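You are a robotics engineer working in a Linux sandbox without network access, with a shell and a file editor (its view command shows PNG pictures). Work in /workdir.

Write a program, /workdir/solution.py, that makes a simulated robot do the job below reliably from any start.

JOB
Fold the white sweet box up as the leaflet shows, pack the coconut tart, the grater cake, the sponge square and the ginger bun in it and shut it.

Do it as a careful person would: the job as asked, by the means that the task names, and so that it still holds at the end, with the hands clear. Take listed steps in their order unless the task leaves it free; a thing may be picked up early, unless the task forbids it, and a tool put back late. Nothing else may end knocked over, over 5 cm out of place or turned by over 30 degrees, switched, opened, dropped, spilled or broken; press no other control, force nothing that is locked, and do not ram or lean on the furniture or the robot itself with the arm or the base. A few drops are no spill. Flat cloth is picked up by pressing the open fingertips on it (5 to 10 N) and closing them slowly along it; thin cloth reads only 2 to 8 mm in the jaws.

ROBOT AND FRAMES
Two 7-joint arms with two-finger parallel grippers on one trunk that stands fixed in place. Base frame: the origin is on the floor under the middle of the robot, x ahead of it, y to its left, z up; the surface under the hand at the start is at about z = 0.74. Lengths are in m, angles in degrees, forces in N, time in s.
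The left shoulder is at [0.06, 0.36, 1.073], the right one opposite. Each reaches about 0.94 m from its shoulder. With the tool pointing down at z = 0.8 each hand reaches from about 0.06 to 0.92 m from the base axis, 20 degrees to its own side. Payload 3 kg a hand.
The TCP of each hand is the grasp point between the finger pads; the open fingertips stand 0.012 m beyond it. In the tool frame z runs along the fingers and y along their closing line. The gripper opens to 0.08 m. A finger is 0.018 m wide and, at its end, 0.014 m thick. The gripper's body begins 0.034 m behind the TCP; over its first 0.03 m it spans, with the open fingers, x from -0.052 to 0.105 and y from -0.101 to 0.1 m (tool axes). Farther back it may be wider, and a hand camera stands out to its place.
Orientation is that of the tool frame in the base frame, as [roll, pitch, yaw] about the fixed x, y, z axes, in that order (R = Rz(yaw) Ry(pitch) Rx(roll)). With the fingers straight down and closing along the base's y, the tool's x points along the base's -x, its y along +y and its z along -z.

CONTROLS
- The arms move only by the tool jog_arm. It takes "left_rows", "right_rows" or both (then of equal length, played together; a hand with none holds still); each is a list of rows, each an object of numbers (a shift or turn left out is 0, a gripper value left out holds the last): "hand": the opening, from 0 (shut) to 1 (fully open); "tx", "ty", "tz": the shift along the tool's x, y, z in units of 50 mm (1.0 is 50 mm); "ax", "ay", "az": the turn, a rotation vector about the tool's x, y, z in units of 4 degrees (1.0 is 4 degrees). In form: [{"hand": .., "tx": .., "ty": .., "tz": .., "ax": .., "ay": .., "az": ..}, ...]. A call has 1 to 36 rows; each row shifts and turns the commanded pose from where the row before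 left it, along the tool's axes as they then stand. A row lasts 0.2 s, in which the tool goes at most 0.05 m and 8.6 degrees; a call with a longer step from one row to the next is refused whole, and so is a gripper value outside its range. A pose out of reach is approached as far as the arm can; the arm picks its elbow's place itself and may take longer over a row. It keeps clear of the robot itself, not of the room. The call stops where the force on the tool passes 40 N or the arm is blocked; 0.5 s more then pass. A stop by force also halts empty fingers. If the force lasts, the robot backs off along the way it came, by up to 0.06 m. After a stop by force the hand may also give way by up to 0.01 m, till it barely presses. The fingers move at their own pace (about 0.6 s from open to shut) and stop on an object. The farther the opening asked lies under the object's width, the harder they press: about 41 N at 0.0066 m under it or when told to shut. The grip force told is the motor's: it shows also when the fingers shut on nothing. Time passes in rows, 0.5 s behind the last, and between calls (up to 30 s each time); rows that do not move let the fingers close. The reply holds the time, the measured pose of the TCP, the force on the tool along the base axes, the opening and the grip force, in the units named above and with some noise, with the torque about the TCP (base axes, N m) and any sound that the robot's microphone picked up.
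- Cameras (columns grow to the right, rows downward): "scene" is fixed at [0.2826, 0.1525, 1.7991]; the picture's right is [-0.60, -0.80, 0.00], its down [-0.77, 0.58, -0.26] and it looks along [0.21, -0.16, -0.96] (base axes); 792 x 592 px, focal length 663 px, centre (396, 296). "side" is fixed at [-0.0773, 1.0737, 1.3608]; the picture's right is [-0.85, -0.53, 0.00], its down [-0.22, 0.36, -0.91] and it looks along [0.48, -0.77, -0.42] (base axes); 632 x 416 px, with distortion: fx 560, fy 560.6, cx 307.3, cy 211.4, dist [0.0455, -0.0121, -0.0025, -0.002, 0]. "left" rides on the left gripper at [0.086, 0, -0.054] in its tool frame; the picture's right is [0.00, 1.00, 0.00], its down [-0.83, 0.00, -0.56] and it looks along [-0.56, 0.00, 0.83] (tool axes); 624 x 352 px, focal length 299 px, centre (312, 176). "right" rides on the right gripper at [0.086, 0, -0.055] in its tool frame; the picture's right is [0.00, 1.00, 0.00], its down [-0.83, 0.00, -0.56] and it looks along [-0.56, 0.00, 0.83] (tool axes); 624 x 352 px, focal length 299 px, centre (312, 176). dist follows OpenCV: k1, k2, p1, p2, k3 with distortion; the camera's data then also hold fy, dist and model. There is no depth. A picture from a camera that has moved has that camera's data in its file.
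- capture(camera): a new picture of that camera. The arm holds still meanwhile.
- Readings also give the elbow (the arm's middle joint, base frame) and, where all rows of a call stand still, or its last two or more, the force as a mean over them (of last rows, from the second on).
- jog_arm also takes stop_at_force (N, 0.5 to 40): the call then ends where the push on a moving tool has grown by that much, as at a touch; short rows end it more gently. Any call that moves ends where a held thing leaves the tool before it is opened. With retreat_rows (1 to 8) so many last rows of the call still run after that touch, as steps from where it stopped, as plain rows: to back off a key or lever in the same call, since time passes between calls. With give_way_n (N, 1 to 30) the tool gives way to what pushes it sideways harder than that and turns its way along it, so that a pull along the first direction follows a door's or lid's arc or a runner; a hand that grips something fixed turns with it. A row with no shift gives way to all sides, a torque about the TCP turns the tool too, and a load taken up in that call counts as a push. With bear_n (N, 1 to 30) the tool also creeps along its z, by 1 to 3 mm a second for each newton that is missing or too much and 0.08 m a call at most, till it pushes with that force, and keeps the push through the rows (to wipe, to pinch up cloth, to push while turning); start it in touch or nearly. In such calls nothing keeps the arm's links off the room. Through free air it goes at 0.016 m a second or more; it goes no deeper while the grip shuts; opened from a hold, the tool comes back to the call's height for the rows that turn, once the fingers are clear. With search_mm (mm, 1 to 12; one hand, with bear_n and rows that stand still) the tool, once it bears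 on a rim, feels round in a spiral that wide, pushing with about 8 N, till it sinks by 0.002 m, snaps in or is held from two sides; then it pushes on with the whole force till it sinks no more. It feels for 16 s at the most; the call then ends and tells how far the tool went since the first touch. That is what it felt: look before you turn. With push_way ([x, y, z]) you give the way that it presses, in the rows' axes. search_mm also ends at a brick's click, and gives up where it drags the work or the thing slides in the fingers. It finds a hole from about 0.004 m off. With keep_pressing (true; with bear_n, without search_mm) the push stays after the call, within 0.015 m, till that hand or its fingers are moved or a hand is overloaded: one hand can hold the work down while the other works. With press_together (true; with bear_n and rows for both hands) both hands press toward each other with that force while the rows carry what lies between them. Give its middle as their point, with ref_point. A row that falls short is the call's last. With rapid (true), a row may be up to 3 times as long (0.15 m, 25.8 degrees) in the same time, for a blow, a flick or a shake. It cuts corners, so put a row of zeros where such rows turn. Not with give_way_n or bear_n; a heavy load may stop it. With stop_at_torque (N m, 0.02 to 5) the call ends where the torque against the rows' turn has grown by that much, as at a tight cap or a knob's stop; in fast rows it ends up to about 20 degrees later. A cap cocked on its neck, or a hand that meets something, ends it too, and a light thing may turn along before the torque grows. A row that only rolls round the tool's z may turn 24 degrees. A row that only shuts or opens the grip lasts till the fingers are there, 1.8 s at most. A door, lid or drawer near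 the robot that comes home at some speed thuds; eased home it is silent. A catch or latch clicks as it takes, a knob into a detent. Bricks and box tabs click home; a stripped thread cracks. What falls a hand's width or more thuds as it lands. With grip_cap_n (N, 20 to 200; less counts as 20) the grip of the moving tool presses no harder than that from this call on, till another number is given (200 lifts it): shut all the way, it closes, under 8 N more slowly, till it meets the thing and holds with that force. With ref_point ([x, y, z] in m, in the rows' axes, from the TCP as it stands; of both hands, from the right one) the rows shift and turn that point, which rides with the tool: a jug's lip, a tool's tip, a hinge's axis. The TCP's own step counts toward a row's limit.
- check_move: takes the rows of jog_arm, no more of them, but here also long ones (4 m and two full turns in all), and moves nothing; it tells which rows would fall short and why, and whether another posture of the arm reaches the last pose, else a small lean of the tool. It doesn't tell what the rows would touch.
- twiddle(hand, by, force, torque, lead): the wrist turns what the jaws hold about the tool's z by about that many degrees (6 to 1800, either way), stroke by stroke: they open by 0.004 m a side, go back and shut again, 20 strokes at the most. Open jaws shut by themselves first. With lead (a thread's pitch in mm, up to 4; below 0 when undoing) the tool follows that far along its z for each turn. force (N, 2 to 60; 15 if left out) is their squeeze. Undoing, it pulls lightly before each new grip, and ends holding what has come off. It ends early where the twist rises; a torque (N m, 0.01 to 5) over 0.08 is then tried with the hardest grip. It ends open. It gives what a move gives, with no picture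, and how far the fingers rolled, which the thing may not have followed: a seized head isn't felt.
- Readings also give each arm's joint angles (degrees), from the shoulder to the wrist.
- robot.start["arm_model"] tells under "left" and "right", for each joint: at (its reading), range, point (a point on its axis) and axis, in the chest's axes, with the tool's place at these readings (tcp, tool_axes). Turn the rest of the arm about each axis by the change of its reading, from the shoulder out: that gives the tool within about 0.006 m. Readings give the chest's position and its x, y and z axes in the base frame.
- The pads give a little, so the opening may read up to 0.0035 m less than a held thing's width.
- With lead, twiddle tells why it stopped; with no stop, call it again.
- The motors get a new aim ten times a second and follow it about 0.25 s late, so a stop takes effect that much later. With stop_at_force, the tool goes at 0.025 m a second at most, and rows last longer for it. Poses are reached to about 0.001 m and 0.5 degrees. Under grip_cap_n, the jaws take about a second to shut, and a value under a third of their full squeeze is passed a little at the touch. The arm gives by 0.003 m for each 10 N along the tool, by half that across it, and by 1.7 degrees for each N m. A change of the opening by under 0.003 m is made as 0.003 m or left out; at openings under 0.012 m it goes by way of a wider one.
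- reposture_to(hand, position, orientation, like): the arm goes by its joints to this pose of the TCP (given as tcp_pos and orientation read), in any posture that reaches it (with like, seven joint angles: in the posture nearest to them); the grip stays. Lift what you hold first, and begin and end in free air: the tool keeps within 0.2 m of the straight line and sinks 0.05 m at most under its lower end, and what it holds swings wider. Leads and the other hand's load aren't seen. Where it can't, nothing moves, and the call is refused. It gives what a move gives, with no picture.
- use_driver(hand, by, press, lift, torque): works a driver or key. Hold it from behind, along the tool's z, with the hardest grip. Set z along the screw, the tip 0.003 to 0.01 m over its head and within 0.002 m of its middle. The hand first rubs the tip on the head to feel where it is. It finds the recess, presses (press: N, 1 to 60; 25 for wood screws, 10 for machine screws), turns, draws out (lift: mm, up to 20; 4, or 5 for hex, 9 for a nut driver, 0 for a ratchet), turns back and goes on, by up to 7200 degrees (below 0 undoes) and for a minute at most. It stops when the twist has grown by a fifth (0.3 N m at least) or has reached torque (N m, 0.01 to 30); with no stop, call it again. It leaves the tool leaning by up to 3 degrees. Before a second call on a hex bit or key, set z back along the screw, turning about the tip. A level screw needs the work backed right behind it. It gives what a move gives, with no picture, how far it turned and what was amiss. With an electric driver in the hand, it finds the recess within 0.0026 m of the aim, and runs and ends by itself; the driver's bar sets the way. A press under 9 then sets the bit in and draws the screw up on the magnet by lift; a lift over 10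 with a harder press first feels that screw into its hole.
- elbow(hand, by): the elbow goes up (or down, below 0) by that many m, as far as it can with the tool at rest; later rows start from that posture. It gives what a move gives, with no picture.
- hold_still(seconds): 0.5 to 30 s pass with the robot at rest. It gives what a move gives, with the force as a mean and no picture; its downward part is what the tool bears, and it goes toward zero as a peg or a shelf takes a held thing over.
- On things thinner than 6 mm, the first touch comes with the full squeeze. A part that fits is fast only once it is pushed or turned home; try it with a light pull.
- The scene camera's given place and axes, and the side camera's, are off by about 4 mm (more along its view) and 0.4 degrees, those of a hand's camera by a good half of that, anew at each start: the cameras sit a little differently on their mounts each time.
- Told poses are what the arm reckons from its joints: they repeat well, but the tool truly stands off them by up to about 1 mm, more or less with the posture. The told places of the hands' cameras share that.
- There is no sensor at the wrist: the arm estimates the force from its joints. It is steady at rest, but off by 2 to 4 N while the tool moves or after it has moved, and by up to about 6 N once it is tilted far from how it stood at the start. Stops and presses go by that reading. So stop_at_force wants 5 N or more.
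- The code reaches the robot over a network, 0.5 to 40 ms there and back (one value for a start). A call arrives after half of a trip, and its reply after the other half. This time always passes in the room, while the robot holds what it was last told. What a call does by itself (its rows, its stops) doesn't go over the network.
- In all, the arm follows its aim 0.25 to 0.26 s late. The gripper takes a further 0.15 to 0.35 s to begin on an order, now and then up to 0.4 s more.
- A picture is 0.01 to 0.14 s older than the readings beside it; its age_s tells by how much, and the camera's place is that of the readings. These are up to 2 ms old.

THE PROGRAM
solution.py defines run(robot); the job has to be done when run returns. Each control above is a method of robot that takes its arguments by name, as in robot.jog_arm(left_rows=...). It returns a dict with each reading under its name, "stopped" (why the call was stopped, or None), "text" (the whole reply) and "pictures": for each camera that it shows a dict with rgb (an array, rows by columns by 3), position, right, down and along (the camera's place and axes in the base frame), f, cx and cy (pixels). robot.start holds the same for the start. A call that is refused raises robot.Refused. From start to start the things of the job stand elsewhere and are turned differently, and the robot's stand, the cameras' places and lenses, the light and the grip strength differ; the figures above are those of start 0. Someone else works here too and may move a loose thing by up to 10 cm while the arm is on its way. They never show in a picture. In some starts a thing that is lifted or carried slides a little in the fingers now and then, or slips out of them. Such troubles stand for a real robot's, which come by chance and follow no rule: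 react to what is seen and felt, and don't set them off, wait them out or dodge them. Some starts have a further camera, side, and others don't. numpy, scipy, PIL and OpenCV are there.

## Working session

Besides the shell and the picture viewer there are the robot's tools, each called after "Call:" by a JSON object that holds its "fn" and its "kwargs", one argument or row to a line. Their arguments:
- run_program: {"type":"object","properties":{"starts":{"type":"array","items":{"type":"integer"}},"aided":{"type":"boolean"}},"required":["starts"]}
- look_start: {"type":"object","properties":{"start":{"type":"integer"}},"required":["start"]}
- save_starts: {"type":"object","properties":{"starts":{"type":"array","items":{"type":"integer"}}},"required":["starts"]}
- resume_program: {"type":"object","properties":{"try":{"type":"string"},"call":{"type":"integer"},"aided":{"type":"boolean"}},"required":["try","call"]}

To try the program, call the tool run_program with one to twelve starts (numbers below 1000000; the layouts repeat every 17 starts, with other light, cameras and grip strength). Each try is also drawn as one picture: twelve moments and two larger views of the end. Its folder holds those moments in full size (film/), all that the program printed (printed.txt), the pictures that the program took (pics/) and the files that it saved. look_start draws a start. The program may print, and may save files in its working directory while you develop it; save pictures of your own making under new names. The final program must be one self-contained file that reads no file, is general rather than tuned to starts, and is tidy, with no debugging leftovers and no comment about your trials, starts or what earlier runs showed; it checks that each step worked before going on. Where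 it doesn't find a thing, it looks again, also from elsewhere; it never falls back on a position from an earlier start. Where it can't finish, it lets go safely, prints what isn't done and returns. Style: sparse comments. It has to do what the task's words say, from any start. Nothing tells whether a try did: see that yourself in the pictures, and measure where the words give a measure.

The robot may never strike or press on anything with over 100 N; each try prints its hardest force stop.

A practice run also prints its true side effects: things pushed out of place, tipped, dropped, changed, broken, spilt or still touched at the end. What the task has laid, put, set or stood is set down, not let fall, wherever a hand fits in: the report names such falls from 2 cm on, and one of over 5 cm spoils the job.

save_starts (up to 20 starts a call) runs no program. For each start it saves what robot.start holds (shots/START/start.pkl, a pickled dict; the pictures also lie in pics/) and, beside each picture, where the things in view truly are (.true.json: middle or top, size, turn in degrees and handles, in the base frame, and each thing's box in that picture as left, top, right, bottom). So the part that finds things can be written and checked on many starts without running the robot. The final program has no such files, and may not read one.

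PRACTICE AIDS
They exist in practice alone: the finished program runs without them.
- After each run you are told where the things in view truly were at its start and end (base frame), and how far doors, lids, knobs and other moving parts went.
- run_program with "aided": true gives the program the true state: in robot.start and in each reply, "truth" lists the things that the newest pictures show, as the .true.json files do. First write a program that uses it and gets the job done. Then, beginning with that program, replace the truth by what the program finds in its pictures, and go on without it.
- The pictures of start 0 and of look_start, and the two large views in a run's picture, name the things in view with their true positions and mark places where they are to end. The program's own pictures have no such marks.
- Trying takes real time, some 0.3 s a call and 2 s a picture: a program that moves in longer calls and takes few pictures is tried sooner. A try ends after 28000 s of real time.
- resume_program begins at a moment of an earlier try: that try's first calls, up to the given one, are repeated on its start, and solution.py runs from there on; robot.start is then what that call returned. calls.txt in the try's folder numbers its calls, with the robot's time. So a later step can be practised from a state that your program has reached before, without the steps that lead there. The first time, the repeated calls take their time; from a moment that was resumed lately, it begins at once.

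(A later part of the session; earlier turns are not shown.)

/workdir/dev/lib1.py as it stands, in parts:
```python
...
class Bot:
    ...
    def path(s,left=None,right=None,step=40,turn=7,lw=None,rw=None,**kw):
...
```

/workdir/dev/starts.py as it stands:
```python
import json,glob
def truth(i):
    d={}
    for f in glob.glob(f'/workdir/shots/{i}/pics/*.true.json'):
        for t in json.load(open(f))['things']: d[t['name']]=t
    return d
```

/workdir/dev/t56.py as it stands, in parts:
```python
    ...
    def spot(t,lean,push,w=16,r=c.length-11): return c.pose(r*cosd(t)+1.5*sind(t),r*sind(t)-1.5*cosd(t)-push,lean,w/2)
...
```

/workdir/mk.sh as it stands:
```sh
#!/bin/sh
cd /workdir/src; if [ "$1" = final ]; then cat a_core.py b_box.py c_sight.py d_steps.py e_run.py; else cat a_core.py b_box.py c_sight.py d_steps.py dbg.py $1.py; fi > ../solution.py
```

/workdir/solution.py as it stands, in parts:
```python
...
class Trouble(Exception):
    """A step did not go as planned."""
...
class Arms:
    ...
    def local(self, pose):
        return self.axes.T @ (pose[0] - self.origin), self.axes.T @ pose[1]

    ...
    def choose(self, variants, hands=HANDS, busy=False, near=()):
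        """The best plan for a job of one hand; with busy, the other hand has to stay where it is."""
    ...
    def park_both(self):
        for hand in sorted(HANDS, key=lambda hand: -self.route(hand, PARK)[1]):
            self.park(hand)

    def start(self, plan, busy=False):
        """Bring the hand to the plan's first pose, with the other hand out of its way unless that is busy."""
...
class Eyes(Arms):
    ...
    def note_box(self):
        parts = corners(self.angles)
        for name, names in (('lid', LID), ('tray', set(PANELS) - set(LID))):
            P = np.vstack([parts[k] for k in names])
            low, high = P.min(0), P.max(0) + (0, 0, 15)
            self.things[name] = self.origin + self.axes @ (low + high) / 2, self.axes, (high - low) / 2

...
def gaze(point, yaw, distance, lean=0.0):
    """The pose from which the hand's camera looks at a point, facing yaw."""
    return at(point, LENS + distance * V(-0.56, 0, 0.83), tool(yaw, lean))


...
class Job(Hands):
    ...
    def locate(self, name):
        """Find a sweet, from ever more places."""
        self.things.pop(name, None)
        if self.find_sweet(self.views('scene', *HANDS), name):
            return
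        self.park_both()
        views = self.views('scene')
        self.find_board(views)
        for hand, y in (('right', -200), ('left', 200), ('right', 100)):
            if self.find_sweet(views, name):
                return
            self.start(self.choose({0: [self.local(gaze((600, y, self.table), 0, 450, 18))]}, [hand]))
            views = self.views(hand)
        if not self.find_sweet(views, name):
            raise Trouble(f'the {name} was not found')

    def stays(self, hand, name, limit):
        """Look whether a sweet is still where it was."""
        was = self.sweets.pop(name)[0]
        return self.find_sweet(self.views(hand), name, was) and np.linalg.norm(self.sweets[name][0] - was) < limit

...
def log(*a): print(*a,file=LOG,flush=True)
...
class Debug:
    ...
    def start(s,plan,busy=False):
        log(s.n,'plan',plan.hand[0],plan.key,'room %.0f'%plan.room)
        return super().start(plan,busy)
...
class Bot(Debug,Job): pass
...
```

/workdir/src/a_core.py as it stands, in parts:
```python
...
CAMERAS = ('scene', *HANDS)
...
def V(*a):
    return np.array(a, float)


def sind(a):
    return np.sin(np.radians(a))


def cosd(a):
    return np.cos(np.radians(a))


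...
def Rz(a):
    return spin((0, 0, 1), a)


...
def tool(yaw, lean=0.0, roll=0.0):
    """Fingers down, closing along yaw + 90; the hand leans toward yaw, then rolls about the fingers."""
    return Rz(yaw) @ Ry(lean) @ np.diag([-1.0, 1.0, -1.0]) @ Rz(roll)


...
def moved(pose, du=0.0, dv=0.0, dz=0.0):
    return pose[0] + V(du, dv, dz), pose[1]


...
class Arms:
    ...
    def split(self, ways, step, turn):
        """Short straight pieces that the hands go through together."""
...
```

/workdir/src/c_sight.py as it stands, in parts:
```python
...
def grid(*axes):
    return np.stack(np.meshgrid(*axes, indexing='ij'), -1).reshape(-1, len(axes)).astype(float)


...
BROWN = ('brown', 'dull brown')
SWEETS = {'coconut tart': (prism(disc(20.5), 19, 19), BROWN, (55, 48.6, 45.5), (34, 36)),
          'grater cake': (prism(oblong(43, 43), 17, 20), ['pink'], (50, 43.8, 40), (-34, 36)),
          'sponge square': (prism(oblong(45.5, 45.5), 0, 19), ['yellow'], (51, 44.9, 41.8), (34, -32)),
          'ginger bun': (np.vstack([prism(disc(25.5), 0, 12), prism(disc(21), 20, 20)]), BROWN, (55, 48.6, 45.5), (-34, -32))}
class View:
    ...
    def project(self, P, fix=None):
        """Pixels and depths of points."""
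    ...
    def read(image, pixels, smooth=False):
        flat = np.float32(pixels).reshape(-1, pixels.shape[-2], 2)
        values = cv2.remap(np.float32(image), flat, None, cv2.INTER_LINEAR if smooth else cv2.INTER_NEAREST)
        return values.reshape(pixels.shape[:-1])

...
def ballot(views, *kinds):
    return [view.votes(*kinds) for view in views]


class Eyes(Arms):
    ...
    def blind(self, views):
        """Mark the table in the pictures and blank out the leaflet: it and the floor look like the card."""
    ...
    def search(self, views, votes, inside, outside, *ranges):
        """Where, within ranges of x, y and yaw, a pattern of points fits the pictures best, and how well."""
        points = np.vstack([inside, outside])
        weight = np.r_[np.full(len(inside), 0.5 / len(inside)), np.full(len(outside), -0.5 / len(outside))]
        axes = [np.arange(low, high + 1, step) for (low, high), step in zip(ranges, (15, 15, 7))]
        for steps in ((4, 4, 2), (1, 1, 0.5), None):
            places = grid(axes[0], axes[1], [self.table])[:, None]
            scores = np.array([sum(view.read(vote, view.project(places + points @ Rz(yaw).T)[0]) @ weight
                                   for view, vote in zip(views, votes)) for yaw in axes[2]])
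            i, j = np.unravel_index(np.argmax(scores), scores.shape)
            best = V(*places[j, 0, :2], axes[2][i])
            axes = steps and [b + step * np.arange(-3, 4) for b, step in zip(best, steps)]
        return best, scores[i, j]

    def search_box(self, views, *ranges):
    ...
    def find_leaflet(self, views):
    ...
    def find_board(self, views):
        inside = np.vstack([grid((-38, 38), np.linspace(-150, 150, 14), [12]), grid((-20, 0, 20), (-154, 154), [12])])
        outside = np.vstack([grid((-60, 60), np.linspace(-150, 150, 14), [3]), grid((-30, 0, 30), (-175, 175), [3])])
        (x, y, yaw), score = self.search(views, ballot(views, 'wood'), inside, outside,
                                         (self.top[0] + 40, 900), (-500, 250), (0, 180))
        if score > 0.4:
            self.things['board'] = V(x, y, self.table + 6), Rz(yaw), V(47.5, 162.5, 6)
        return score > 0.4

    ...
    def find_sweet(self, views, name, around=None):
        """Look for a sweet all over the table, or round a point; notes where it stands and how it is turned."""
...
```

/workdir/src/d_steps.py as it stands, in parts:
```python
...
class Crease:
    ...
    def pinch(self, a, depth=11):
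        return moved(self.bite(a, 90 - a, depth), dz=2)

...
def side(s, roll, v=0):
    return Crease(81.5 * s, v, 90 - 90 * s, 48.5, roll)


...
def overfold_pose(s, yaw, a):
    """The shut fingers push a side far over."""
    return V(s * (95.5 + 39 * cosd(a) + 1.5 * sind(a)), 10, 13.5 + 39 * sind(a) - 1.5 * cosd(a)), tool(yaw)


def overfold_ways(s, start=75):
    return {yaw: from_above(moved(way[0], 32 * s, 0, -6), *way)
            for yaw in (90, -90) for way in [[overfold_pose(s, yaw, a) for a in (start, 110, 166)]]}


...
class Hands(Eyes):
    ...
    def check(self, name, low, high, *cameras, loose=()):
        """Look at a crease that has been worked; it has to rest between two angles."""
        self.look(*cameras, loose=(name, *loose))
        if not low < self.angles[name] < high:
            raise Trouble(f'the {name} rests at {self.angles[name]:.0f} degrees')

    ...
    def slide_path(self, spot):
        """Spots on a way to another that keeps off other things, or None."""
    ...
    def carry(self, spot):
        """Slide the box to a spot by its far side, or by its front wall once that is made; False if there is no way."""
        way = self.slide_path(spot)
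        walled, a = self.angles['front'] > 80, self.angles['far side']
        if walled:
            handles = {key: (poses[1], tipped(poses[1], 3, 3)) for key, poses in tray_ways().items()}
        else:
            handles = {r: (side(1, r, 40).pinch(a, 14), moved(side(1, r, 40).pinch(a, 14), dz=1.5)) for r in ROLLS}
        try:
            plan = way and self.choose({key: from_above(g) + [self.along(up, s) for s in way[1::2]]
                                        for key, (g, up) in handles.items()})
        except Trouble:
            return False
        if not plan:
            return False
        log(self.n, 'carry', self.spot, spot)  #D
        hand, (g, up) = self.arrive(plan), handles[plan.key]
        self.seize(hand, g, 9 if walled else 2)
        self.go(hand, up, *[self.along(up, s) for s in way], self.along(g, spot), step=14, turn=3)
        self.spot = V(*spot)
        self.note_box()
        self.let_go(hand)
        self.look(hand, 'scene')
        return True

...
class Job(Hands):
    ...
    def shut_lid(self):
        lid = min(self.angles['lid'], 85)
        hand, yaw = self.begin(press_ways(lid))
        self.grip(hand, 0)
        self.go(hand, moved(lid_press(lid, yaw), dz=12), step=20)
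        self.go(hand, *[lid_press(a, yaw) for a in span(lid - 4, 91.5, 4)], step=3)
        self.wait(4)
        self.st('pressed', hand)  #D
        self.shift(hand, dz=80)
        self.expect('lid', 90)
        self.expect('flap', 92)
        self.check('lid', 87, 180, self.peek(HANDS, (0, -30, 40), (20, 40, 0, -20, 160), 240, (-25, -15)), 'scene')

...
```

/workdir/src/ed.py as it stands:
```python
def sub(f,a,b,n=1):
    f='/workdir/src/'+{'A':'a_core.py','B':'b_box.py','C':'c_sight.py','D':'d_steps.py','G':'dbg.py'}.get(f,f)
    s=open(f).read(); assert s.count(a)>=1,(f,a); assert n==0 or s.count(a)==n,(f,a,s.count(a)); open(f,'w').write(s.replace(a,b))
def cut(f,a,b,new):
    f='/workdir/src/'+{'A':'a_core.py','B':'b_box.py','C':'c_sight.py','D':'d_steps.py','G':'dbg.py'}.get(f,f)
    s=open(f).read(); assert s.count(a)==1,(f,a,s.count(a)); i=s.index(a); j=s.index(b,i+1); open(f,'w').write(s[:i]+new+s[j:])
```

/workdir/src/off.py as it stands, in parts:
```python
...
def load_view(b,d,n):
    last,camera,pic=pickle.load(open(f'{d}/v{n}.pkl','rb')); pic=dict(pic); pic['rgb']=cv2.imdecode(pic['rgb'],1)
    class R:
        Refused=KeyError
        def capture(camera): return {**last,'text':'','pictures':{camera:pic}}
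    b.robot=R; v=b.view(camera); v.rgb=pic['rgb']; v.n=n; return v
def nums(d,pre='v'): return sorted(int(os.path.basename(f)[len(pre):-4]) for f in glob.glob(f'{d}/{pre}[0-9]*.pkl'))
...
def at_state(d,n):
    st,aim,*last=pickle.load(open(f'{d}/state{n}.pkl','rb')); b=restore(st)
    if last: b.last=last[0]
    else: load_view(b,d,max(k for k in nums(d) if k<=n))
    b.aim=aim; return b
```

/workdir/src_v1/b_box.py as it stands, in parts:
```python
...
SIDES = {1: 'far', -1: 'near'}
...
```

```bash
cd /workdir && PYTHONPATH=src python - <<'E'
from ed import *
sub('C','''        for steps in ((4, 4, 2), (1, 1, 0.5), None):
''','''        for steps in [(4, 4, 2)] * 6 + [(1, 1, 0.5), None]:
''')
sub('C','''            i, j = np.unravel_index(np.argmax(scores), scores.shape)
            best = V(*places[j, 0, :2], axes[2][i])
            axes = steps and [b + step * np.arange(-3, 4) for b, step in zip(best, steps)]
        return best, scores[i, j]
''','''            i, j = np.nonzero(scores > scores.max() - 1e-6)
            best = np.c_[places[j, 0, :2], axes[2][i]]
            best = best[np.argmin(np.linalg.norm(best - best.mean(0), axis=1))]
            axes = steps and [b + step * np.arange(-3, 4) for b, step in zip(best, steps)]
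        return best, scores.max()
''')
sub('D','''    return V(s * (95.5 + 39 * cosd(a) + 1.5 * sind(a)), 10, 13.5 + 39 * sind(a) - 1.5 * cosd(a)), tool(yaw)
''','''    u = 81.5 + (14 if yaw % 180 else 9) + 39 * cosd(a) + 1.5 * sind(a)
    return V(s * u, 10, 13.5 + 39 * sind(a) - 1.5 * cosd(a)), tool(yaw)
''')
sub('D','for yaw in (90, -90) for way in [[overfold','for yaw in (90, -90, 0, 180) for way in [[overfold')
sub('D',"self.check('lid', 87, 180,","self.check('lid', 84, 180,")
sub('D','''        """Slide the box to a spot by its far side, or by its front wall once that is made; False if there is no way."""
        way = self.slide_path(spot)
        walled, a = self.angles['front'] > 80, self.angles['far side']
''','''        """Slide the box to a spot by a side, or by its front wall once that is made; False if there is no way."""
        way, walled = self.slide_path(spot), self.angles['front'] > 80
''')
sub('D','''            handles = {r: (side(1, r, 40).pinch(a, 14), moved(side(1, r, 40).pinch(a, 14), dz=1.5)) for r in ROLLS}
''','''            handles = {(s, r): (g, moved(g, dz=1.5)) for s in SIDES for a in [self.angles[SIDES[s] + ' side']] if a > 50
                       for r in ROLLS for g in [side(s, r, 40).pinch(a, 14)]}
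''')
E
cat > /tmp/a.py <<'E'
import sys; sys.path.insert(0,'/workdir/src')
from off import *
for d in sorted(glob.glob('runs/130_*')+glob.glob('runs/124_*')):
    k=int(d.split('start')[1]); b=at_state(d,nums(d,'state')[1]); b.casts={c:[V(.63,.11)] for c in CAMERAS}; b.fix={c:np.zeros(13) for c in CAMERAS}
    vs=[load_view(b,d,n) for n in nums(d)[:3]]; old=dict(b.things); sp=b.spot.copy(); sw=dict(b.sweets)
    b.find_leaflet(vs); b.find_board(vs); b.search_box(b.blind(vs), (b.top[0] - 20, 800), (-100, 500), (-75, 75))
    for n in SWEETS: b.find_sweet(vs,n)
    mid=np.mean([p[:2] for p,_ in sw.values()],0)
    print(k,(b.things['board'][0][:2]-mid).round(),(b.things['leaflet'][0]-old['leaflet'][0]).round()[:2],(b.spot-sp).round(),max(np.linalg.norm(sw[n][0]-b.sweets[n][0]) for n in sw).round(),end=' | ')
E
python /tmp/a.py & (for i in 1 0 2 3 6 11; do python src/sim.py $i > /tmp/s$i.txt & done; wait; cat /tmp/s{1,0,2,3,6,11}.txt); wait; nproc
```

```text
1 [382. 223. -16.] clear 29
    carry [382.1 223.1 -15.7] [464. 200.  16.]
    carry [464. 200.  16.] [496. 235.  16.]
    carry [496. 235.  16.] [464. 235.   4.]
    carry [464. 235.   4.] [511. 265.  14.]
    carry [511. 265.  14.] [496. 120.   8.]
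    stroke:30 far flip:39 tilt:41 near flip:49 back:18 front:47 lid:16 bend:38 shut:39 r56/0 r56/0 r56/0 r56/0 press 86 107s
0 [534. 143.   5.] clear -6
    carry [533.9 143.    4.5] [560. 200.  -8.]
    carry [560. 200.  -8.] [560. 120.  20.]
    stroke:24 far flip:30 tilt:41 near flip:49 back:43 front:34 lid:42 bend:38 shut:80 r56/0 r56/0 r56/0 r56/0 press 100 32s
2 [519. 190.  50.] clear -85
    carry [518.9 189.9  50.4] [560. 200.   4.]
    stroke:30 far flip:30 tilt:41 near flip:49 back:42 front:41 lid:42 bend:38 shut:38 l56/0 r56/0 r56/0 r56/0 press 100 25s
3 [501. 208.  -7.] clear 58
    carry [501.  207.8  -7.3] [560. 120.  20.]
    stroke:30 far flip:49 tilt:41 near flip:49 back:16 front:47 lid:42 bend:38 shut:56 r56/0 r56/0 r56/0 r56/0 press 100 21s
6 [604. 342.   6.] clear 63
    carry [603.6 341.5   5.7] [560. 270. -20.]
    carry [560. 270. -20.] [560. 155.   8.]
    stroke:30 far flip:49 tilt:41 near flip:31 back:41 front:28 lid:42 bend:15 shut:43 l56/0 r56/0 r56/0 r56/0 press 94 33s
11 [574. 114.  11.] clear 16
    carry [574.  113.9  11. ] [560. 200.   4.]
    stroke:30 far flip:30 tilt:41 near flip:49 back:36 front:47 lid:42 bend:38 shut:38 r5/0 r56/0 r56/0 r56/0 press 100 26s
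17 [2. 2.] [0. 0.] [-5. -2. -0.] 2.0 | 18 [ 7. -4.] [0. 0.] [ 2. -2.  1.] 4.0 | 19 [-10.  -1.] [0. 0.] [-8. -0.  0.] 8.0 | 20 [-1. -4.] [1. 1.] [1. 0. 0.] 6.0 | 22 [0. 3.] [4. 3.] [-0.  6.  0.] 2.0 | 25 [-0. -3.] [  2. -10.] [-2. -2. -1.] 8.0 | 26 [ 1. -2.] [0. 2.] [-3.  1.  0.] 1.0 | 27 [1. 4.] [0. 0.] [ 1.  6. -0.] 5.0 | 28 [ 1. -3.] [ 0. -9.] [-0. -2. -0.] 3.0 | 29 [-1. -6.] [0. 0.] [-3. -2. -0.] 5.0 | 30 [ 2. -5.] [0. 0.] [ 2.  1. -0.] 8.0 | 31 [-2. -2.] [0. 0.] [-2.  5.  0.] 2.0 | 32 [-5. -4.] [ 8. 11.] [-1.  2.  0.] 2.0 | 33 [-1. -6.] [0. 2.] [ 3. -2.  1.] 11.0 | 34 [2. 3.] [ 2. -0.] [ 0. -1.  0.] 4.0 | 35 [-17.  55.] [-1.  3.] [5. 1. 1.] 2.0 | 36 [ 2. -3.] [0. 0.] [ 3. -2. -1.] 5.0 | 37 [-2.  0.] [0. 0.] [ 1.  1. -0.] 4.0 | 38 [  2. -10.] [0. 0.] [-5. -3. -0.] 6.0 | 39 [ 4. -4.] [2. 1.] [ 2.  1. -1.] 2.0 | 40 [-5. -4.] [1. 0.] [-3.  1.  0.] 8.0 | 2
```

```bash
cd /workdir && cat > /tmp/a.py <<'E'
import sys; sys.path.insert(0,'/workdir/src')
from off import *
d='runs/130_start35'; b=at_state(d,39); b.casts={c:[V(.63,.11)] for c in CAMERAS}; b.fix={c:np.zeros(13) for c in CAMERAS}
vs=[load_view(b,d,n) for n in nums(d)[:3]]
inside = np.vstack([grid((-38, 38), np.linspace(-150, 150, 14), [12]), grid((-20, 0, 20), (-154, 154), [12])])
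outside = np.vstack([grid((-60, 60), np.linspace(-150, 150, 14), [3]), grid((-30, 0, 30), (-175, 175), [3])])
for t in np.arange(-20,70,8):
    c=V(606,-134,740)+Rz(18)@V(0,t,0); r=[]
    for v,vote in zip(vs,ballot(vs,'wood')):
        r.append((v.read(vote,v.project((c+inside@Rz(18).T)[None])[0]).mean()-v.read(vote,v.project((c+outside@Rz(18).T)[None])[0]).mean())/2)
    print(t,np.round(np.array(r)*100),round(sum(r),2))
print(b.search(vs,ballot(vs,'wood'),inside,outside,(b.top[0] + 40, 900), (-500, 250), (0, 180)))
E
python /tmp/a.py
```

```text
-20 [79. 74. 68.] 2.21
-12 [91. 82. 68.] 2.41
-4 [97. 88. 97.] 2.82
4 [88. 90. 91.] 2.69
12 [71. 81. 71.] 2.22
20 [71. 71. 65.] 2.06
28 [71. 71. 68.] 2.09
36 [68. 71. 65.] 2.03
44 [71. 68. 68.] 2.06
52 [74. 71. 68.] 2.12
60 [68. 74. 65.] 2.06
68 [65. 65. 68.] 1.97
(array([591., -81.,  17.]), np.float64(2.235294117647059))
```

```bash
cd /workdir && PYTHONPATH=src python - <<'E'
from ed import *
cut('C','''        inside = np.vstack([grid((-38, 38), np.linspace(-150''','''                                         (self.top[0] + 40, 900)''','''        inside = grid((-38, 0, 38), np.linspace(-154, 154, 14), [12])
        outside = np.vstack([grid((-60, 60), np.linspace(-150, 150, 14), [3]), grid((-30, 0, 30), (-195, -175, 175, 195), [3])])
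        (x, y, yaw), score = self.search(views, ballot(views, 'wood', 'pink', 'yellow', *BROWN), inside, outside,
''')
E
cat > /tmp/a.py <<'E'
import sys; sys.path.insert(0,'/workdir/src')
from off import *
for d in sorted(glob.glob('runs/130_*')+glob.glob('runs/124_*')):
    k=int(d.split('start')[1]); b=at_state(d,nums(d,'state')[1]); b.casts={c:[V(.63,.11)] for c in CAMERAS}; b.fix={c:np.zeros(13) for c in CAMERAS}
    vs=[load_view(b,d,n) for n in nums(d)[:3]]; sw=dict(b.sweets)
    b.find_board(vs)
    mid=np.mean([p[:2] for p,_ in sw.values()],0)
    print(k,(b.things['board'][0][:2]-mid).round(),end=' | ')
E
python /tmp/a.py; grep -n "def find_board" -A10 src/c_sight.py
```

```text
17 [1. 6.] | 18 [2. 1.] | 19 [-9. -6.] | 20 [ 3. -7.] | 22 [1. 3.] | 25 [-4. -6.] | 26 [9. 0.] | 27 [ 1. -1.] | 28 [ 2. -1.] | 29 [ 2. -8.] | 30 [ 5. -7.] | 31 [ 4. -2.] | 32 [-4. -4.] | 33 [  5. -10.] | 34 [0. 1.] | 35 [4. 0.] | 36 [ 2. -4.] | 37 [ 2. -2.] | 38 [ 4. -1.] | 39 [-4.  2.] | 40 [-3. -4.] | 334:    def find_board(self, views):
335-        inside = grid((-38, 0, 38), np.linspace(-154, 154, 14), [12])
336-        outside = np.vstack([grid((-60, 60), np.linspace(-150, 150, 14), [3]), grid((-30, 0, 30), (-195, -175, 175, 195), [3])])
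337-        (x, y, yaw), score = self.search(views, ballot(views, 'wood', 'pink', 'yellow', *BROWN), inside, outside,
338-                                         (self.top[0] + 40, 900), (-500, 250), (0, 180))
339-        if score > 0.4:
340-            self.things['board'] = V(x, y, self.table + 6), Rz(yaw), V(47.5, 162.5, 6)
341-        return score > 0.4
342-
343-    def find_top(self, views):
344-        """Note the table's near edge and its two ends."""
```

```bash
cd /workdir && for d in runs/124_* runs/130_*; do awk -v d=$d '/== /{if(p&&n>1)print d,s,n; p=($3=="pack"); s=$0; n=0} / plan /{n++} / look /{x=$4; sub("d","",x); if(x+0>7) print d,$1,$3,$4}' $d/log.txt; done; for d in runs/130_*; do echo $d $(grep -c " stroke " $d/log.txt) $(grep -c " pinched " $d/log.txt) $(grep -c " light " $d/log.txt) $(grep -c " eased " $d/log.txt) $(grep " light " $d/log.txt | grep -o "w[0-9.]*/[0-9]*"); done; ls runs/130_start31 | grep -v pkl; head -c 600 runs/130_start31/printed.txt
```

```text
runs/124_start25 409 slr d24
runs/124_start25 489 slr d36
runs/124_start28 400 slr d12
runs/130_start31 550 == pack sponge square t=762 3
runs/130_start37 497 == pack grater cake t=688 3
runs/130_start29 2 1 1 0 w9.5/5
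runs/130_start30 3 2 1 0 w9.4/5
runs/130_start31 2 3 1 0 w9.2/14
runs/130_start32 2 1 1 0 w9.3/6
runs/130_start33 3 3 1 0 w9.6/3
runs/130_start34 2 2 1 0 w9.5/4
runs/130_start35 1 0 0 0
runs/130_start36 2 3 1 0 w9.5/3
runs/130_start37 2 1 2 0 w10.1/9 w9.3/11
runs/130_start38 2 2 3 0 w10.3/6 w9.2/13 w9.5/8
runs/130_start39 2 1 1 0 w9.4/2
runs/130_start40 2 3 1 0 w9.5/2
calls.txt
film
film.png
log.txt
pics
printed.txt
solution.py
pack: the sponge square is not between the jaws
Done.
```

```bash
cd /workdir && PYTHONPATH=src python - <<'E'
from ed import *
cut('D','''        """Find a sweet, from ever more places."""''','''    def stays(''','''        """Find a sweet, from ever more places; the board and the other sweets may have been moved too."""
        self.things.pop(name, None)
        self.park_both()
        views = self.views(*CAMERAS)
        self.find_board(views)
        for other in set(self.sweets) - self.packed:
            self.find_sweet(views, other)
        for hand, y in (('right', -200), ('left', 200), ('right', 100)):
            if self.find_sweet(views, name):
                return
            self.start(self.choose({0: [self.local(gaze((600, y, self.table), 0, 450, 18))]}, [hand]))
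            views = self.views(hand)
        if not self.find_sweet(views, name):
            raise Trouble(f'the {name} was not found')

''')
E
cat > src/inj.py <<'E'
TRIES=4
def _attempt(s,step,*args,_old=Job.attempt):
    rng=np.random.default_rng(s.n)
    if step.__name__!='survey':
        a=rng.uniform(0,360); d=rng.uniform(40,100)*V(cosd(a),sind(a),0)
        if step.__name__=='pack' and rng.random()<.7:
            p,t=s.sweets[args[0]]; s.sweets[args[0]]=(p+d,t); c,A,h=s.things[args[0]]; s.things[args[0]]=(c+d,A,h); log(s.n,'INJECT sweet',d)
        else:
            d[2]=rng.uniform(-15,15); s.spot=s.spot+d; s.note_box(); log(s.n,'INJECT box',d)
    return _old(s,step,*args)
Bot.attempt=_attempt
E
./mk.sh t_all; cat src/inj.py >> solution.py; sed -i 's/for yaw in (90, -90, 0, 180) for way/for yaw in (0, 180) for way/' solution.py
```

```text
(no output)
```

Call:
{"fn": "run_program", "kwargs": {
  "starts": [41,43,46],
  "aided": true
}}

```text
start 41: the program ran to its end; ended at 1109 s after 790 calls; force stops 0; side effects: none; picture: runs/131_start41/film.png
truly, at the start (base frame, m): white sweet box middle [0.593, 0.156, 0.741], turned 24.0 degrees; coconut tart middle [0.559, -0.189, 0.762], turned -154.0 degrees; white sweet box inside top [0.592, 0.157, 0.743], turned 24.0 degrees; grater cake middle [0.594, -0.263, 0.762], turned -150.0 degrees; sponge square middle [0.63, -0.337, 0.762], turned -159.0 degrees; ginger bun middle [0.665, -0.411, 0.762], turned -154.0 degrees; white sweet box right side middle [0.69, 0.198, 0.741], turned to 0.0 degrees (shut 90.0, open 0.0); white sweet box right front ear middle [0.735, 0.095, 0.741], turned to -0.0 degrees (shut 90.0, open 0.0); leaflet middle [0.87, 0.169, 0.873],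 turned -83.0 degrees; white sweet box front wall middle [0.637, 0.054, 0.741], turned to -0.0 degrees (shut 90.0, open 0.0); white sweet box wall top middle [0.648, 0.028, 0.741], turned to -0.0 degrees (shut 90.0, open 0.0); white sweet box right back ear middle [0.646, 0.3, 0.741], turned to 0.0 degrees (shut 90.0, open 0.0); white sweet box inner wall middle [0.659, 0.003, 0.741], turned to 0.0 degrees (shut 90.0, open 0.0); white sweet box back wall middle [0.548, 0.258, 0.741], turned to -0.0 degrees (shut 90.0, open 0.0); white sweet box left side middle [0.496, 0.113, 0.741], turned to 0.0 degrees (shut 90.0, open 0.0); white sweet box left front ear middle [0.541, 0.01, 0.741], turned to -0.0 degrees (shut 90.0, open 0.0)
truly, at the end (base frame, m): white sweet box middle [0.561, 0.119, 0.741], turned 20.0 degrees; coconut tart middle [0.582, 0.165, 0.753], turned -134.0 degrees; white sweet box inside top [0.561, 0.12, 0.743], turned 20.0 degrees; grater cake middle [0.516, 0.143, 0.753], turned -25.0 degrees; sponge square middle [0.607, 0.1, 0.753], turned -115.0 degrees; ginger bun middle [0.541, 0.076, 0.753], turned -90.0 degrees
truly, parts that move: white sweet box right side turns from 90 (shut) to 0 (open) degrees: 0 at the start, -0.1 to 149.1 on the way, 89.3 at the end; white sweet box right front ear turns from 90 (shut) to 0 (open) degrees: -0 at the start, -30 to 119.7 on the way, 89.6 at the end; white sweet box front wall turns from 90 (shut) to 0 (open) degrees: -0 at the start, -0.2 to 94.3 on the way, 89.6 at the end; white sweet box wall top turns from 90 (shut) to 0 (open) degrees: -0 at the start, -0.1 to 92.2 on the way, 77.5 at the end; white sweet box right back ear turns from 90 (shut) to 0 (open) degrees: 0 at the start, -30.5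 to 154.7 on the way, 90 at the end; white sweet box inner wall turns from 90 (shut) to 0 (open) degrees: 0 at the start, -0.2 to 107.5 on the way, 101.5 at the end; white sweet box back wall turns from 90 (shut) to 0 (open) degrees: -0 at the start, -0.8 to 90.5 on the way, 90.5 at the end; white sweet box left side turns from 90 (shut) to 0 (open) degrees: 0 at the start, -0.1 to 150 on the way, 89.3 at the end
fold_side: the box has been moved
fold_side: the box has been moved
fold_back_corners: the box has been moved
fold_front: the box has been moved
fold_lid_parts: the box has been moved
bend_lid: the box does not look as it should
shut_lid: the box does not look as it should
Done.

start 43: the program ran to its end; ended at 1214 s after 818 calls; force stops 0; side effects: none; picture: runs/131_start43/film.png
truly, at the start (base frame, m): white sweet box middle [0.636, 0.156, 0.741], turned 10.0 degrees; coconut tart middle [0.817, -0.267, 0.762], turned 109.0 degrees; white sweet box inside top [0.636, 0.158, 0.743], turned 10.0 degrees; grater cake middle [0.74, -0.294, 0.762], turned 113.0 degrees; sponge square middle [0.662, -0.321, 0.762], turned 104.0 degrees; ginger bun middle [0.585, -0.348, 0.762], turned 109.0 degrees; white sweet box left side middle [0.532, 0.138, 0.741], turned to 0.0 degrees (shut 90.0, open 0.0); white sweet box left back ear middle [0.512, 0.247, 0.741], turned to 0.0 degrees (shut 90.0, open 0.0); white sweet box back wall middle [0.617, 0.266, 0.741], turned to -0.0 degrees (shut 90.0, open 0.0); white sweet box left front ear middle [0.551, 0.027, 0.741], turned to -0.0 degrees (shut 90.0, open 0.0); white sweet box front wall middle [0.656, 0.047, 0.741], turned to -0.0 degrees (shut 90.0, open 0.0); white sweet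 box left lid wing middle [0.503, 0.357, 0.741], turned to 0.0 degrees (shut 90.0, open 0.0); white sweet box right side middle [0.741, 0.175, 0.741], turned to 0.0 degrees (shut 90.0, open 0.0); white sweet box wall top middle [0.66, 0.019, 0.741], turned to -0.0 degrees (shut 90.0, open 0.0); white sweet box lid middle [0.598, 0.37, 0.741], turned to 0.0 degrees (shut 90.0, open 0.0); cooling board middle [0.701, -0.307, 0.746], turned 109.0 degrees
truly, at the end (base frame, m): white sweet box middle [0.563, 0.116, 0.741], turned 20.0 degrees; coconut tart middle [0.584, 0.158, 0.753], turned 175.0 degrees; white sweet box inside top [0.562, 0.117, 0.743], turned 20.0 degrees; grater cake middle [0.519, 0.132, 0.753], turned -115.0 degrees; sponge square middle [0.607, 0.097, 0.753], turned -114.0 degrees; ginger bun middle [0.543, 0.072, 0.753], turned 175.0 degrees
truly, parts that move: white sweet box left side turns from 90 (shut) to 0 (open) degrees: 0 at the start, 0 to 149.5 on the way, 89.3 at the end; white sweet box left back ear turns from 90 (shut) to 0 (open) degrees: 0 at the start, -32.5 to 154.7 on the way, 90 at the end; white sweet box back wall turns from 90 (shut) to 0 (open) degrees: -0 at the start, -1.1 to 90.5 on the way, 90.5 at the end; white sweet box left front ear turns from 90 (shut) to 0 (open) degrees: -0 at the start, -31.9 to 108.1 on the way, 89.6 at the end; white sweet box front wall turns from 90 (shut) to 0 (open) degrees: -0 at the start, -0.2 to 90.5 on the way, 89.5 at the end; white sweet box left lid wing turns from 90 (shut) to 0 (open) degrees: 0 at the start, 0 to 121 on the way, 87.8 at the end; white sweet box right side turns from 90 (shut) to 0 (open) degrees: 0 at the start, 0 to 148.1 on the way, 89.3 at the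 end; white sweet box wall top turns from 90 (shut) to 0 (open) degrees: -0 at the start, -0.1 to 97.6 on the way, 80.9 at the end
fold_side: the box has been moved
fold_side: there is no room to go on
fold_back_corners: the box has been moved
fold_front: the box has been moved
fold_lid_parts: the box has been moved
bend_lid: the box has been moved
fold_lid_in: the box has been moved
shut_lid: the box has been moved
Done.

start 46: the program ran to its end; ended at 1162 s after 806 calls; force stops 0; side effects: none; picture: runs/131_start46/film.png
truly, at the start (base frame, m): white sweet box middle [0.57, 0.195, 0.741], turned 19.0 degrees; coconut tart middle [0.632, -0.202, 0.762], turned 55.0 degrees; white sweet box inside top [0.569, 0.197, 0.743], turned 19.0 degrees; grater cake middle [0.565, -0.155, 0.762], turned 59.0 degrees; sponge square middle [0.498, -0.108, 0.762], turned 50.0 degrees; ginger bun middle [0.43, -0.061, 0.762], turned 55.0 degrees; cooling board middle [0.531, -0.131, 0.746], turned 55.0 degrees; white sweet box back wall middle [0.533, 0.3, 0.741], turned to -0.0 degrees (shut 90.0, open 0.0); white sweet box left front ear middle [0.507, 0.054, 0.741], turned to -0.0 degrees (shut 90.0, open 0.0); white sweet box right back ear middle [0.633, 0.335, 0.741], turned to 0.0 degrees (shut 90.0, open 0.0); white sweet box inner wall middle [0.625, 0.038, 0.741], turned to 0.0 degrees (shut 90.0, open 0.0); white sweet box right side middle [0.67, 0.23, 0.741], turned to 0.0 degrees (shut 90.0, open 0.0); white sweet box wall top middle [0.616, 0.064, 0.741], turned to -0.0 degrees (shut 90.0, open 0.0); white sweet box lid middle [0.498, 0.4, 0.741], turned to 0.0 degrees (shut 90.0, open 0.0); white sweet box left back ear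 middle [0.433, 0.264, 0.741], turned to 0.0 degrees (shut 90.0, open 0.0); white sweet box right lid wing middle [0.587, 0.435, 0.741], turned to 0.0 degrees (shut 90.0, open 0.0)
truly, at the end (base frame, m): white sweet box middle [0.561, 0.117, 0.741], turned 20.0 degrees; coconut tart middle [0.58, 0.164, 0.753], turned 121.0 degrees; white sweet box inside top [0.561, 0.118, 0.743], turned 20.0 degrees; grater cake middle [0.516, 0.14, 0.753], turned 155.0 degrees; sponge square middle [0.606, 0.097, 0.753], turned -115.0 degrees; ginger bun middle [0.541, 0.075, 0.753], turned 121.0 degrees
truly, parts that move: white sweet box back wall turns from 90 (shut) to 0 (open) degrees: -0 at the start, -1 to 90.5 on the way, 90.5 at the end; white sweet box left front ear turns from 90 (shut) to 0 (open) degrees: -0 at the start, -31.7 to 108 on the way, 89.6 at the end; white sweet box right back ear turns from 90 (shut) to 0 (open) degrees: 0 at the start, -29.8 to 155.2 on the way, 90 at the end; white sweet box inner wall turns from 90 (shut) to 0 (open) degrees: 0 at the start, 0 to 109.3 on the way, 98.3 at the end; white sweet box right side turns from 90 (shut) to 0 (open) degrees: 0 at the start, 0 to 148.8 on the way, 89.3 at the end; white sweet box wall top turns from 90 (shut) to 0 (open) degrees: -0 at the start, -0.1 to 98.5 on the way, 80.8 at the end; white sweet box lid turns from 90 (shut) to 0 (open) degrees: 0 at the start, -5.6 to 91.1 on the way, 91.1 at the end; white sweet box left back ear turns from 90 (shut) to 0 (open) degrees: 0 at the start, -32.2 to 155 on the way, 90 at the end
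fold_side: the box has been moved
fold_side: the box has been moved
fold_back_corners: the box has been moved
fold_front: the box has been moved
fold_lid_parts: the box has been moved
bend_lid: the box does not look as it should
shut_lid: the box has been moved
Done.
```

```bash
cd /workdir && for k in 41 43 46; do echo "## $k"; grep -E " over |INJECT sweet|FAILED" runs/131_start$k/log.txt | sed -E 's/(RB|LB|RF|LF|FW|WT|IW|BW|LID|FL|RW|LW)\??=[0-9.-]+ //g' | cut -c1-130;  awk '/ look /{s=$0; sub(/.*err\[/,"",s); sub(/\].*/,"",s); n=split(s,a," "); if(n==3&&(a[1]^2+a[2]^2>6||a[3]^2>1)) print substr($0,1,120)}' runs/131_start$k/log.txt; done; awk '$1>=395 && $1<=450' runs/131_start41/log.txt | sed -E 's/(RB|LB|BW|LID|FL|RW|LW|RS|LS)\??=[0-9.-]+ //g' | cut -c1-130
```

```text
## 41
225 over l[56. 10. 34.] e[ 2.6 -0.2  7.5] w0.0/31 RS=149 LS=61 box[-1.2  1.1  1. ] 0 t0
242 over l[-54.  10.  33.] e[-0.1  0.1  4.9] w0.0/31 RS=88 LS=150 box[5.5 0.9 1. ] -1 t0
519 LOOK FAILED sh0.01 [631. 242. -10.] err[ 70.5  38.8 -14. ] WT=103(77) IW=84(102) LID=6(-0)
568 INJECT sweet [  0.1 -96.6   0. ]
617 INJECT sweet [53.7  5.5  0. ]
659 INJECT sweet [40.9  2.9  0. ]
696 INJECT sweet [-50.7 -16.1   0. ]
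765 LOOK FAILED sh0.36 [623.  98.  15.] err[ 62.5 -20.9  -4.6] WT=103(77) IW=83(102)
## 43
224 over l[57. 11. 36.] e[2.7 0.5 7.3] w0.0/29 LS=61 RS=148 box[-1.   1.5  1. ] -0 t0
241 over l[-55.  10.  33.] e[-0.5 -0.1  5.2] w0.0/29 LS=150 RS=87 box[4.3 1.6 1. ] -2 t0
585 INJECT sweet [-20.3  96.9   0. ]
628 INJECT sweet [ 73.  -10.9   0. ]
703 INJECT sweet [-84.   21.1   0. ]
620 look rs d2 sh0.97 [562. 115.  20.] err[ 0.9 -3.6  0.2] WT=105(81) IW=78(98) RW=69(62) LB=98(88) 0.3s
661 look rs d1 sh0.98 [562. 115.  20.] err[ 0.2 -4.2  0.1] WT=105(81) IW=78(98) LB=98(88) LW=71(62) 0.4s
## 46
215 over l[56. 10. 35.] e[2.1 0.2 6.8] w0.0/19 RS=149 LS=60 box[-1.1  1.   1. ] 0 t0
233 over l[-56.  10.  33.] e[-1.2  0.3  5.1] w0.0/18 RS=87 LS=149 box[4.1 0.7 1. ] -1 t0
532 LOOK FAILED sh0.37 [617. 237.  17.] err[46.3 44.3 13.6] WT=103(81) IW=83(98)
580 INJECT sweet [44.2 12.8  0. ]
618 INJECT sweet [-75.3 -17.2   0. ]
665 INJECT sweet [-10.1  54.6   0. ]
704 INJECT sweet [-67.9  62.3   0. ]
398 pinched r[  0. -83.  30.] e[0.2 0.3 1.5] w9.0/40 RF=90 FW=90 WT=73 IW=108 LF=90 box[0.1 0.4 2. ] 0 t0
402 light r[  0. -83.  25.] e[0.2 0.2 0.6] w9.4/6 RF=90 FW=90 WT=74 IW=106 LF=90 box[0.1 0.4 2. ] 0 t0
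404 jog_arm TEXT ['heard: click, click'] STOP None
406 palm r[  1. -83.  19.] e[0.6 0.4 6. ] w9.4/6 RF=90 FW=90 WT=80 IW=100 LF=90 box[0.1 0.4 2. ] 0 t0
408 top r[  1. -83.  19.] e[0.6 0.9 6.9] w14.4/0 RF=90 FW=90 WT=80 IW=99 LF=90 box[0.1 0.4 1. ] 0 t0
411 INJECT box [69.7 63.1 14.9]
411 == fold_lid_parts t=563
411 make_room lid 0.5s
411 plan r (0, 20) room 38
415 look rs d99 sh0.96 [561. 204.   3.] err[ 0.2  0.2 -0.1] WT=90(80) IW=90(99) 0.8s
415 TROUBLE the box has been moved
415 halt l[-40. 465. 335.] e[-0.2  0.3 -0.3] w70.6/0 r[ 95. -22. 110.] e[ 0.1 -0.   0.5] w34.3/0 RF=90 FW=90 WT=80 IW=99 LF=90 box
420 plan l (-40, 0) room 89
422 plan r (50, 0) room 221
426 look slr d1 sh0.99 [562. 204.   3.] err[ 0.7 -0.   0.1] FW=89(90)~0.7 WT=102(80)~9.5 IW=84(99)~9.9 1.1s
426 == fold_lid_parts t=587
426 make_room lid 0.7s
426 plan r (0, 0) room 29
429 look rs d0 sh0.96 [562. 204.   3.] err[ 0.7 -0.1  0. ] WT=102(80) IW=84(99) 0.4s
433 seize r[ -0. -83.  40.] e[-0.3  0.2  0.4] w9.4/40 RF=90 FW=90 WT=80 IW=100 LF=90 box[-0.7  0.1  2. ] -0 t0
433 == fold_flap t=599
433 plan l 0 room 42
436 look lr d1 sh0.95 [561. 204.   3.] err[0.4 0.3 0. ] WT=103(80) IW=84(100) 0.3s
441 seize l[  0. 284. 232.] e[0.2 0.2 0.2] w2.3/40 RF=90 FW=90 WT=80 IW=101 LF=90 box[ -0.1 -12.3  74. ] 1 t29
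443 back up l[  0. 100. 249.] e[-0.   0.5  0.4] w2.3/40 r[  0. -84.  40.] e[ 0.2 -0.5  0.4] w9.4/40 RF=90 FW=90 WT=80 IW=101 LF=90
446 122 l[ -0. 278.  35.] e[-0.3 -0.1  0.4] w2.3/40 r[ -0. -84.  40.] e[ 0.  -0.4  0.4] w9.4/40 RF=90 FW=90 WT=80 IW=101 LF=90 box
```

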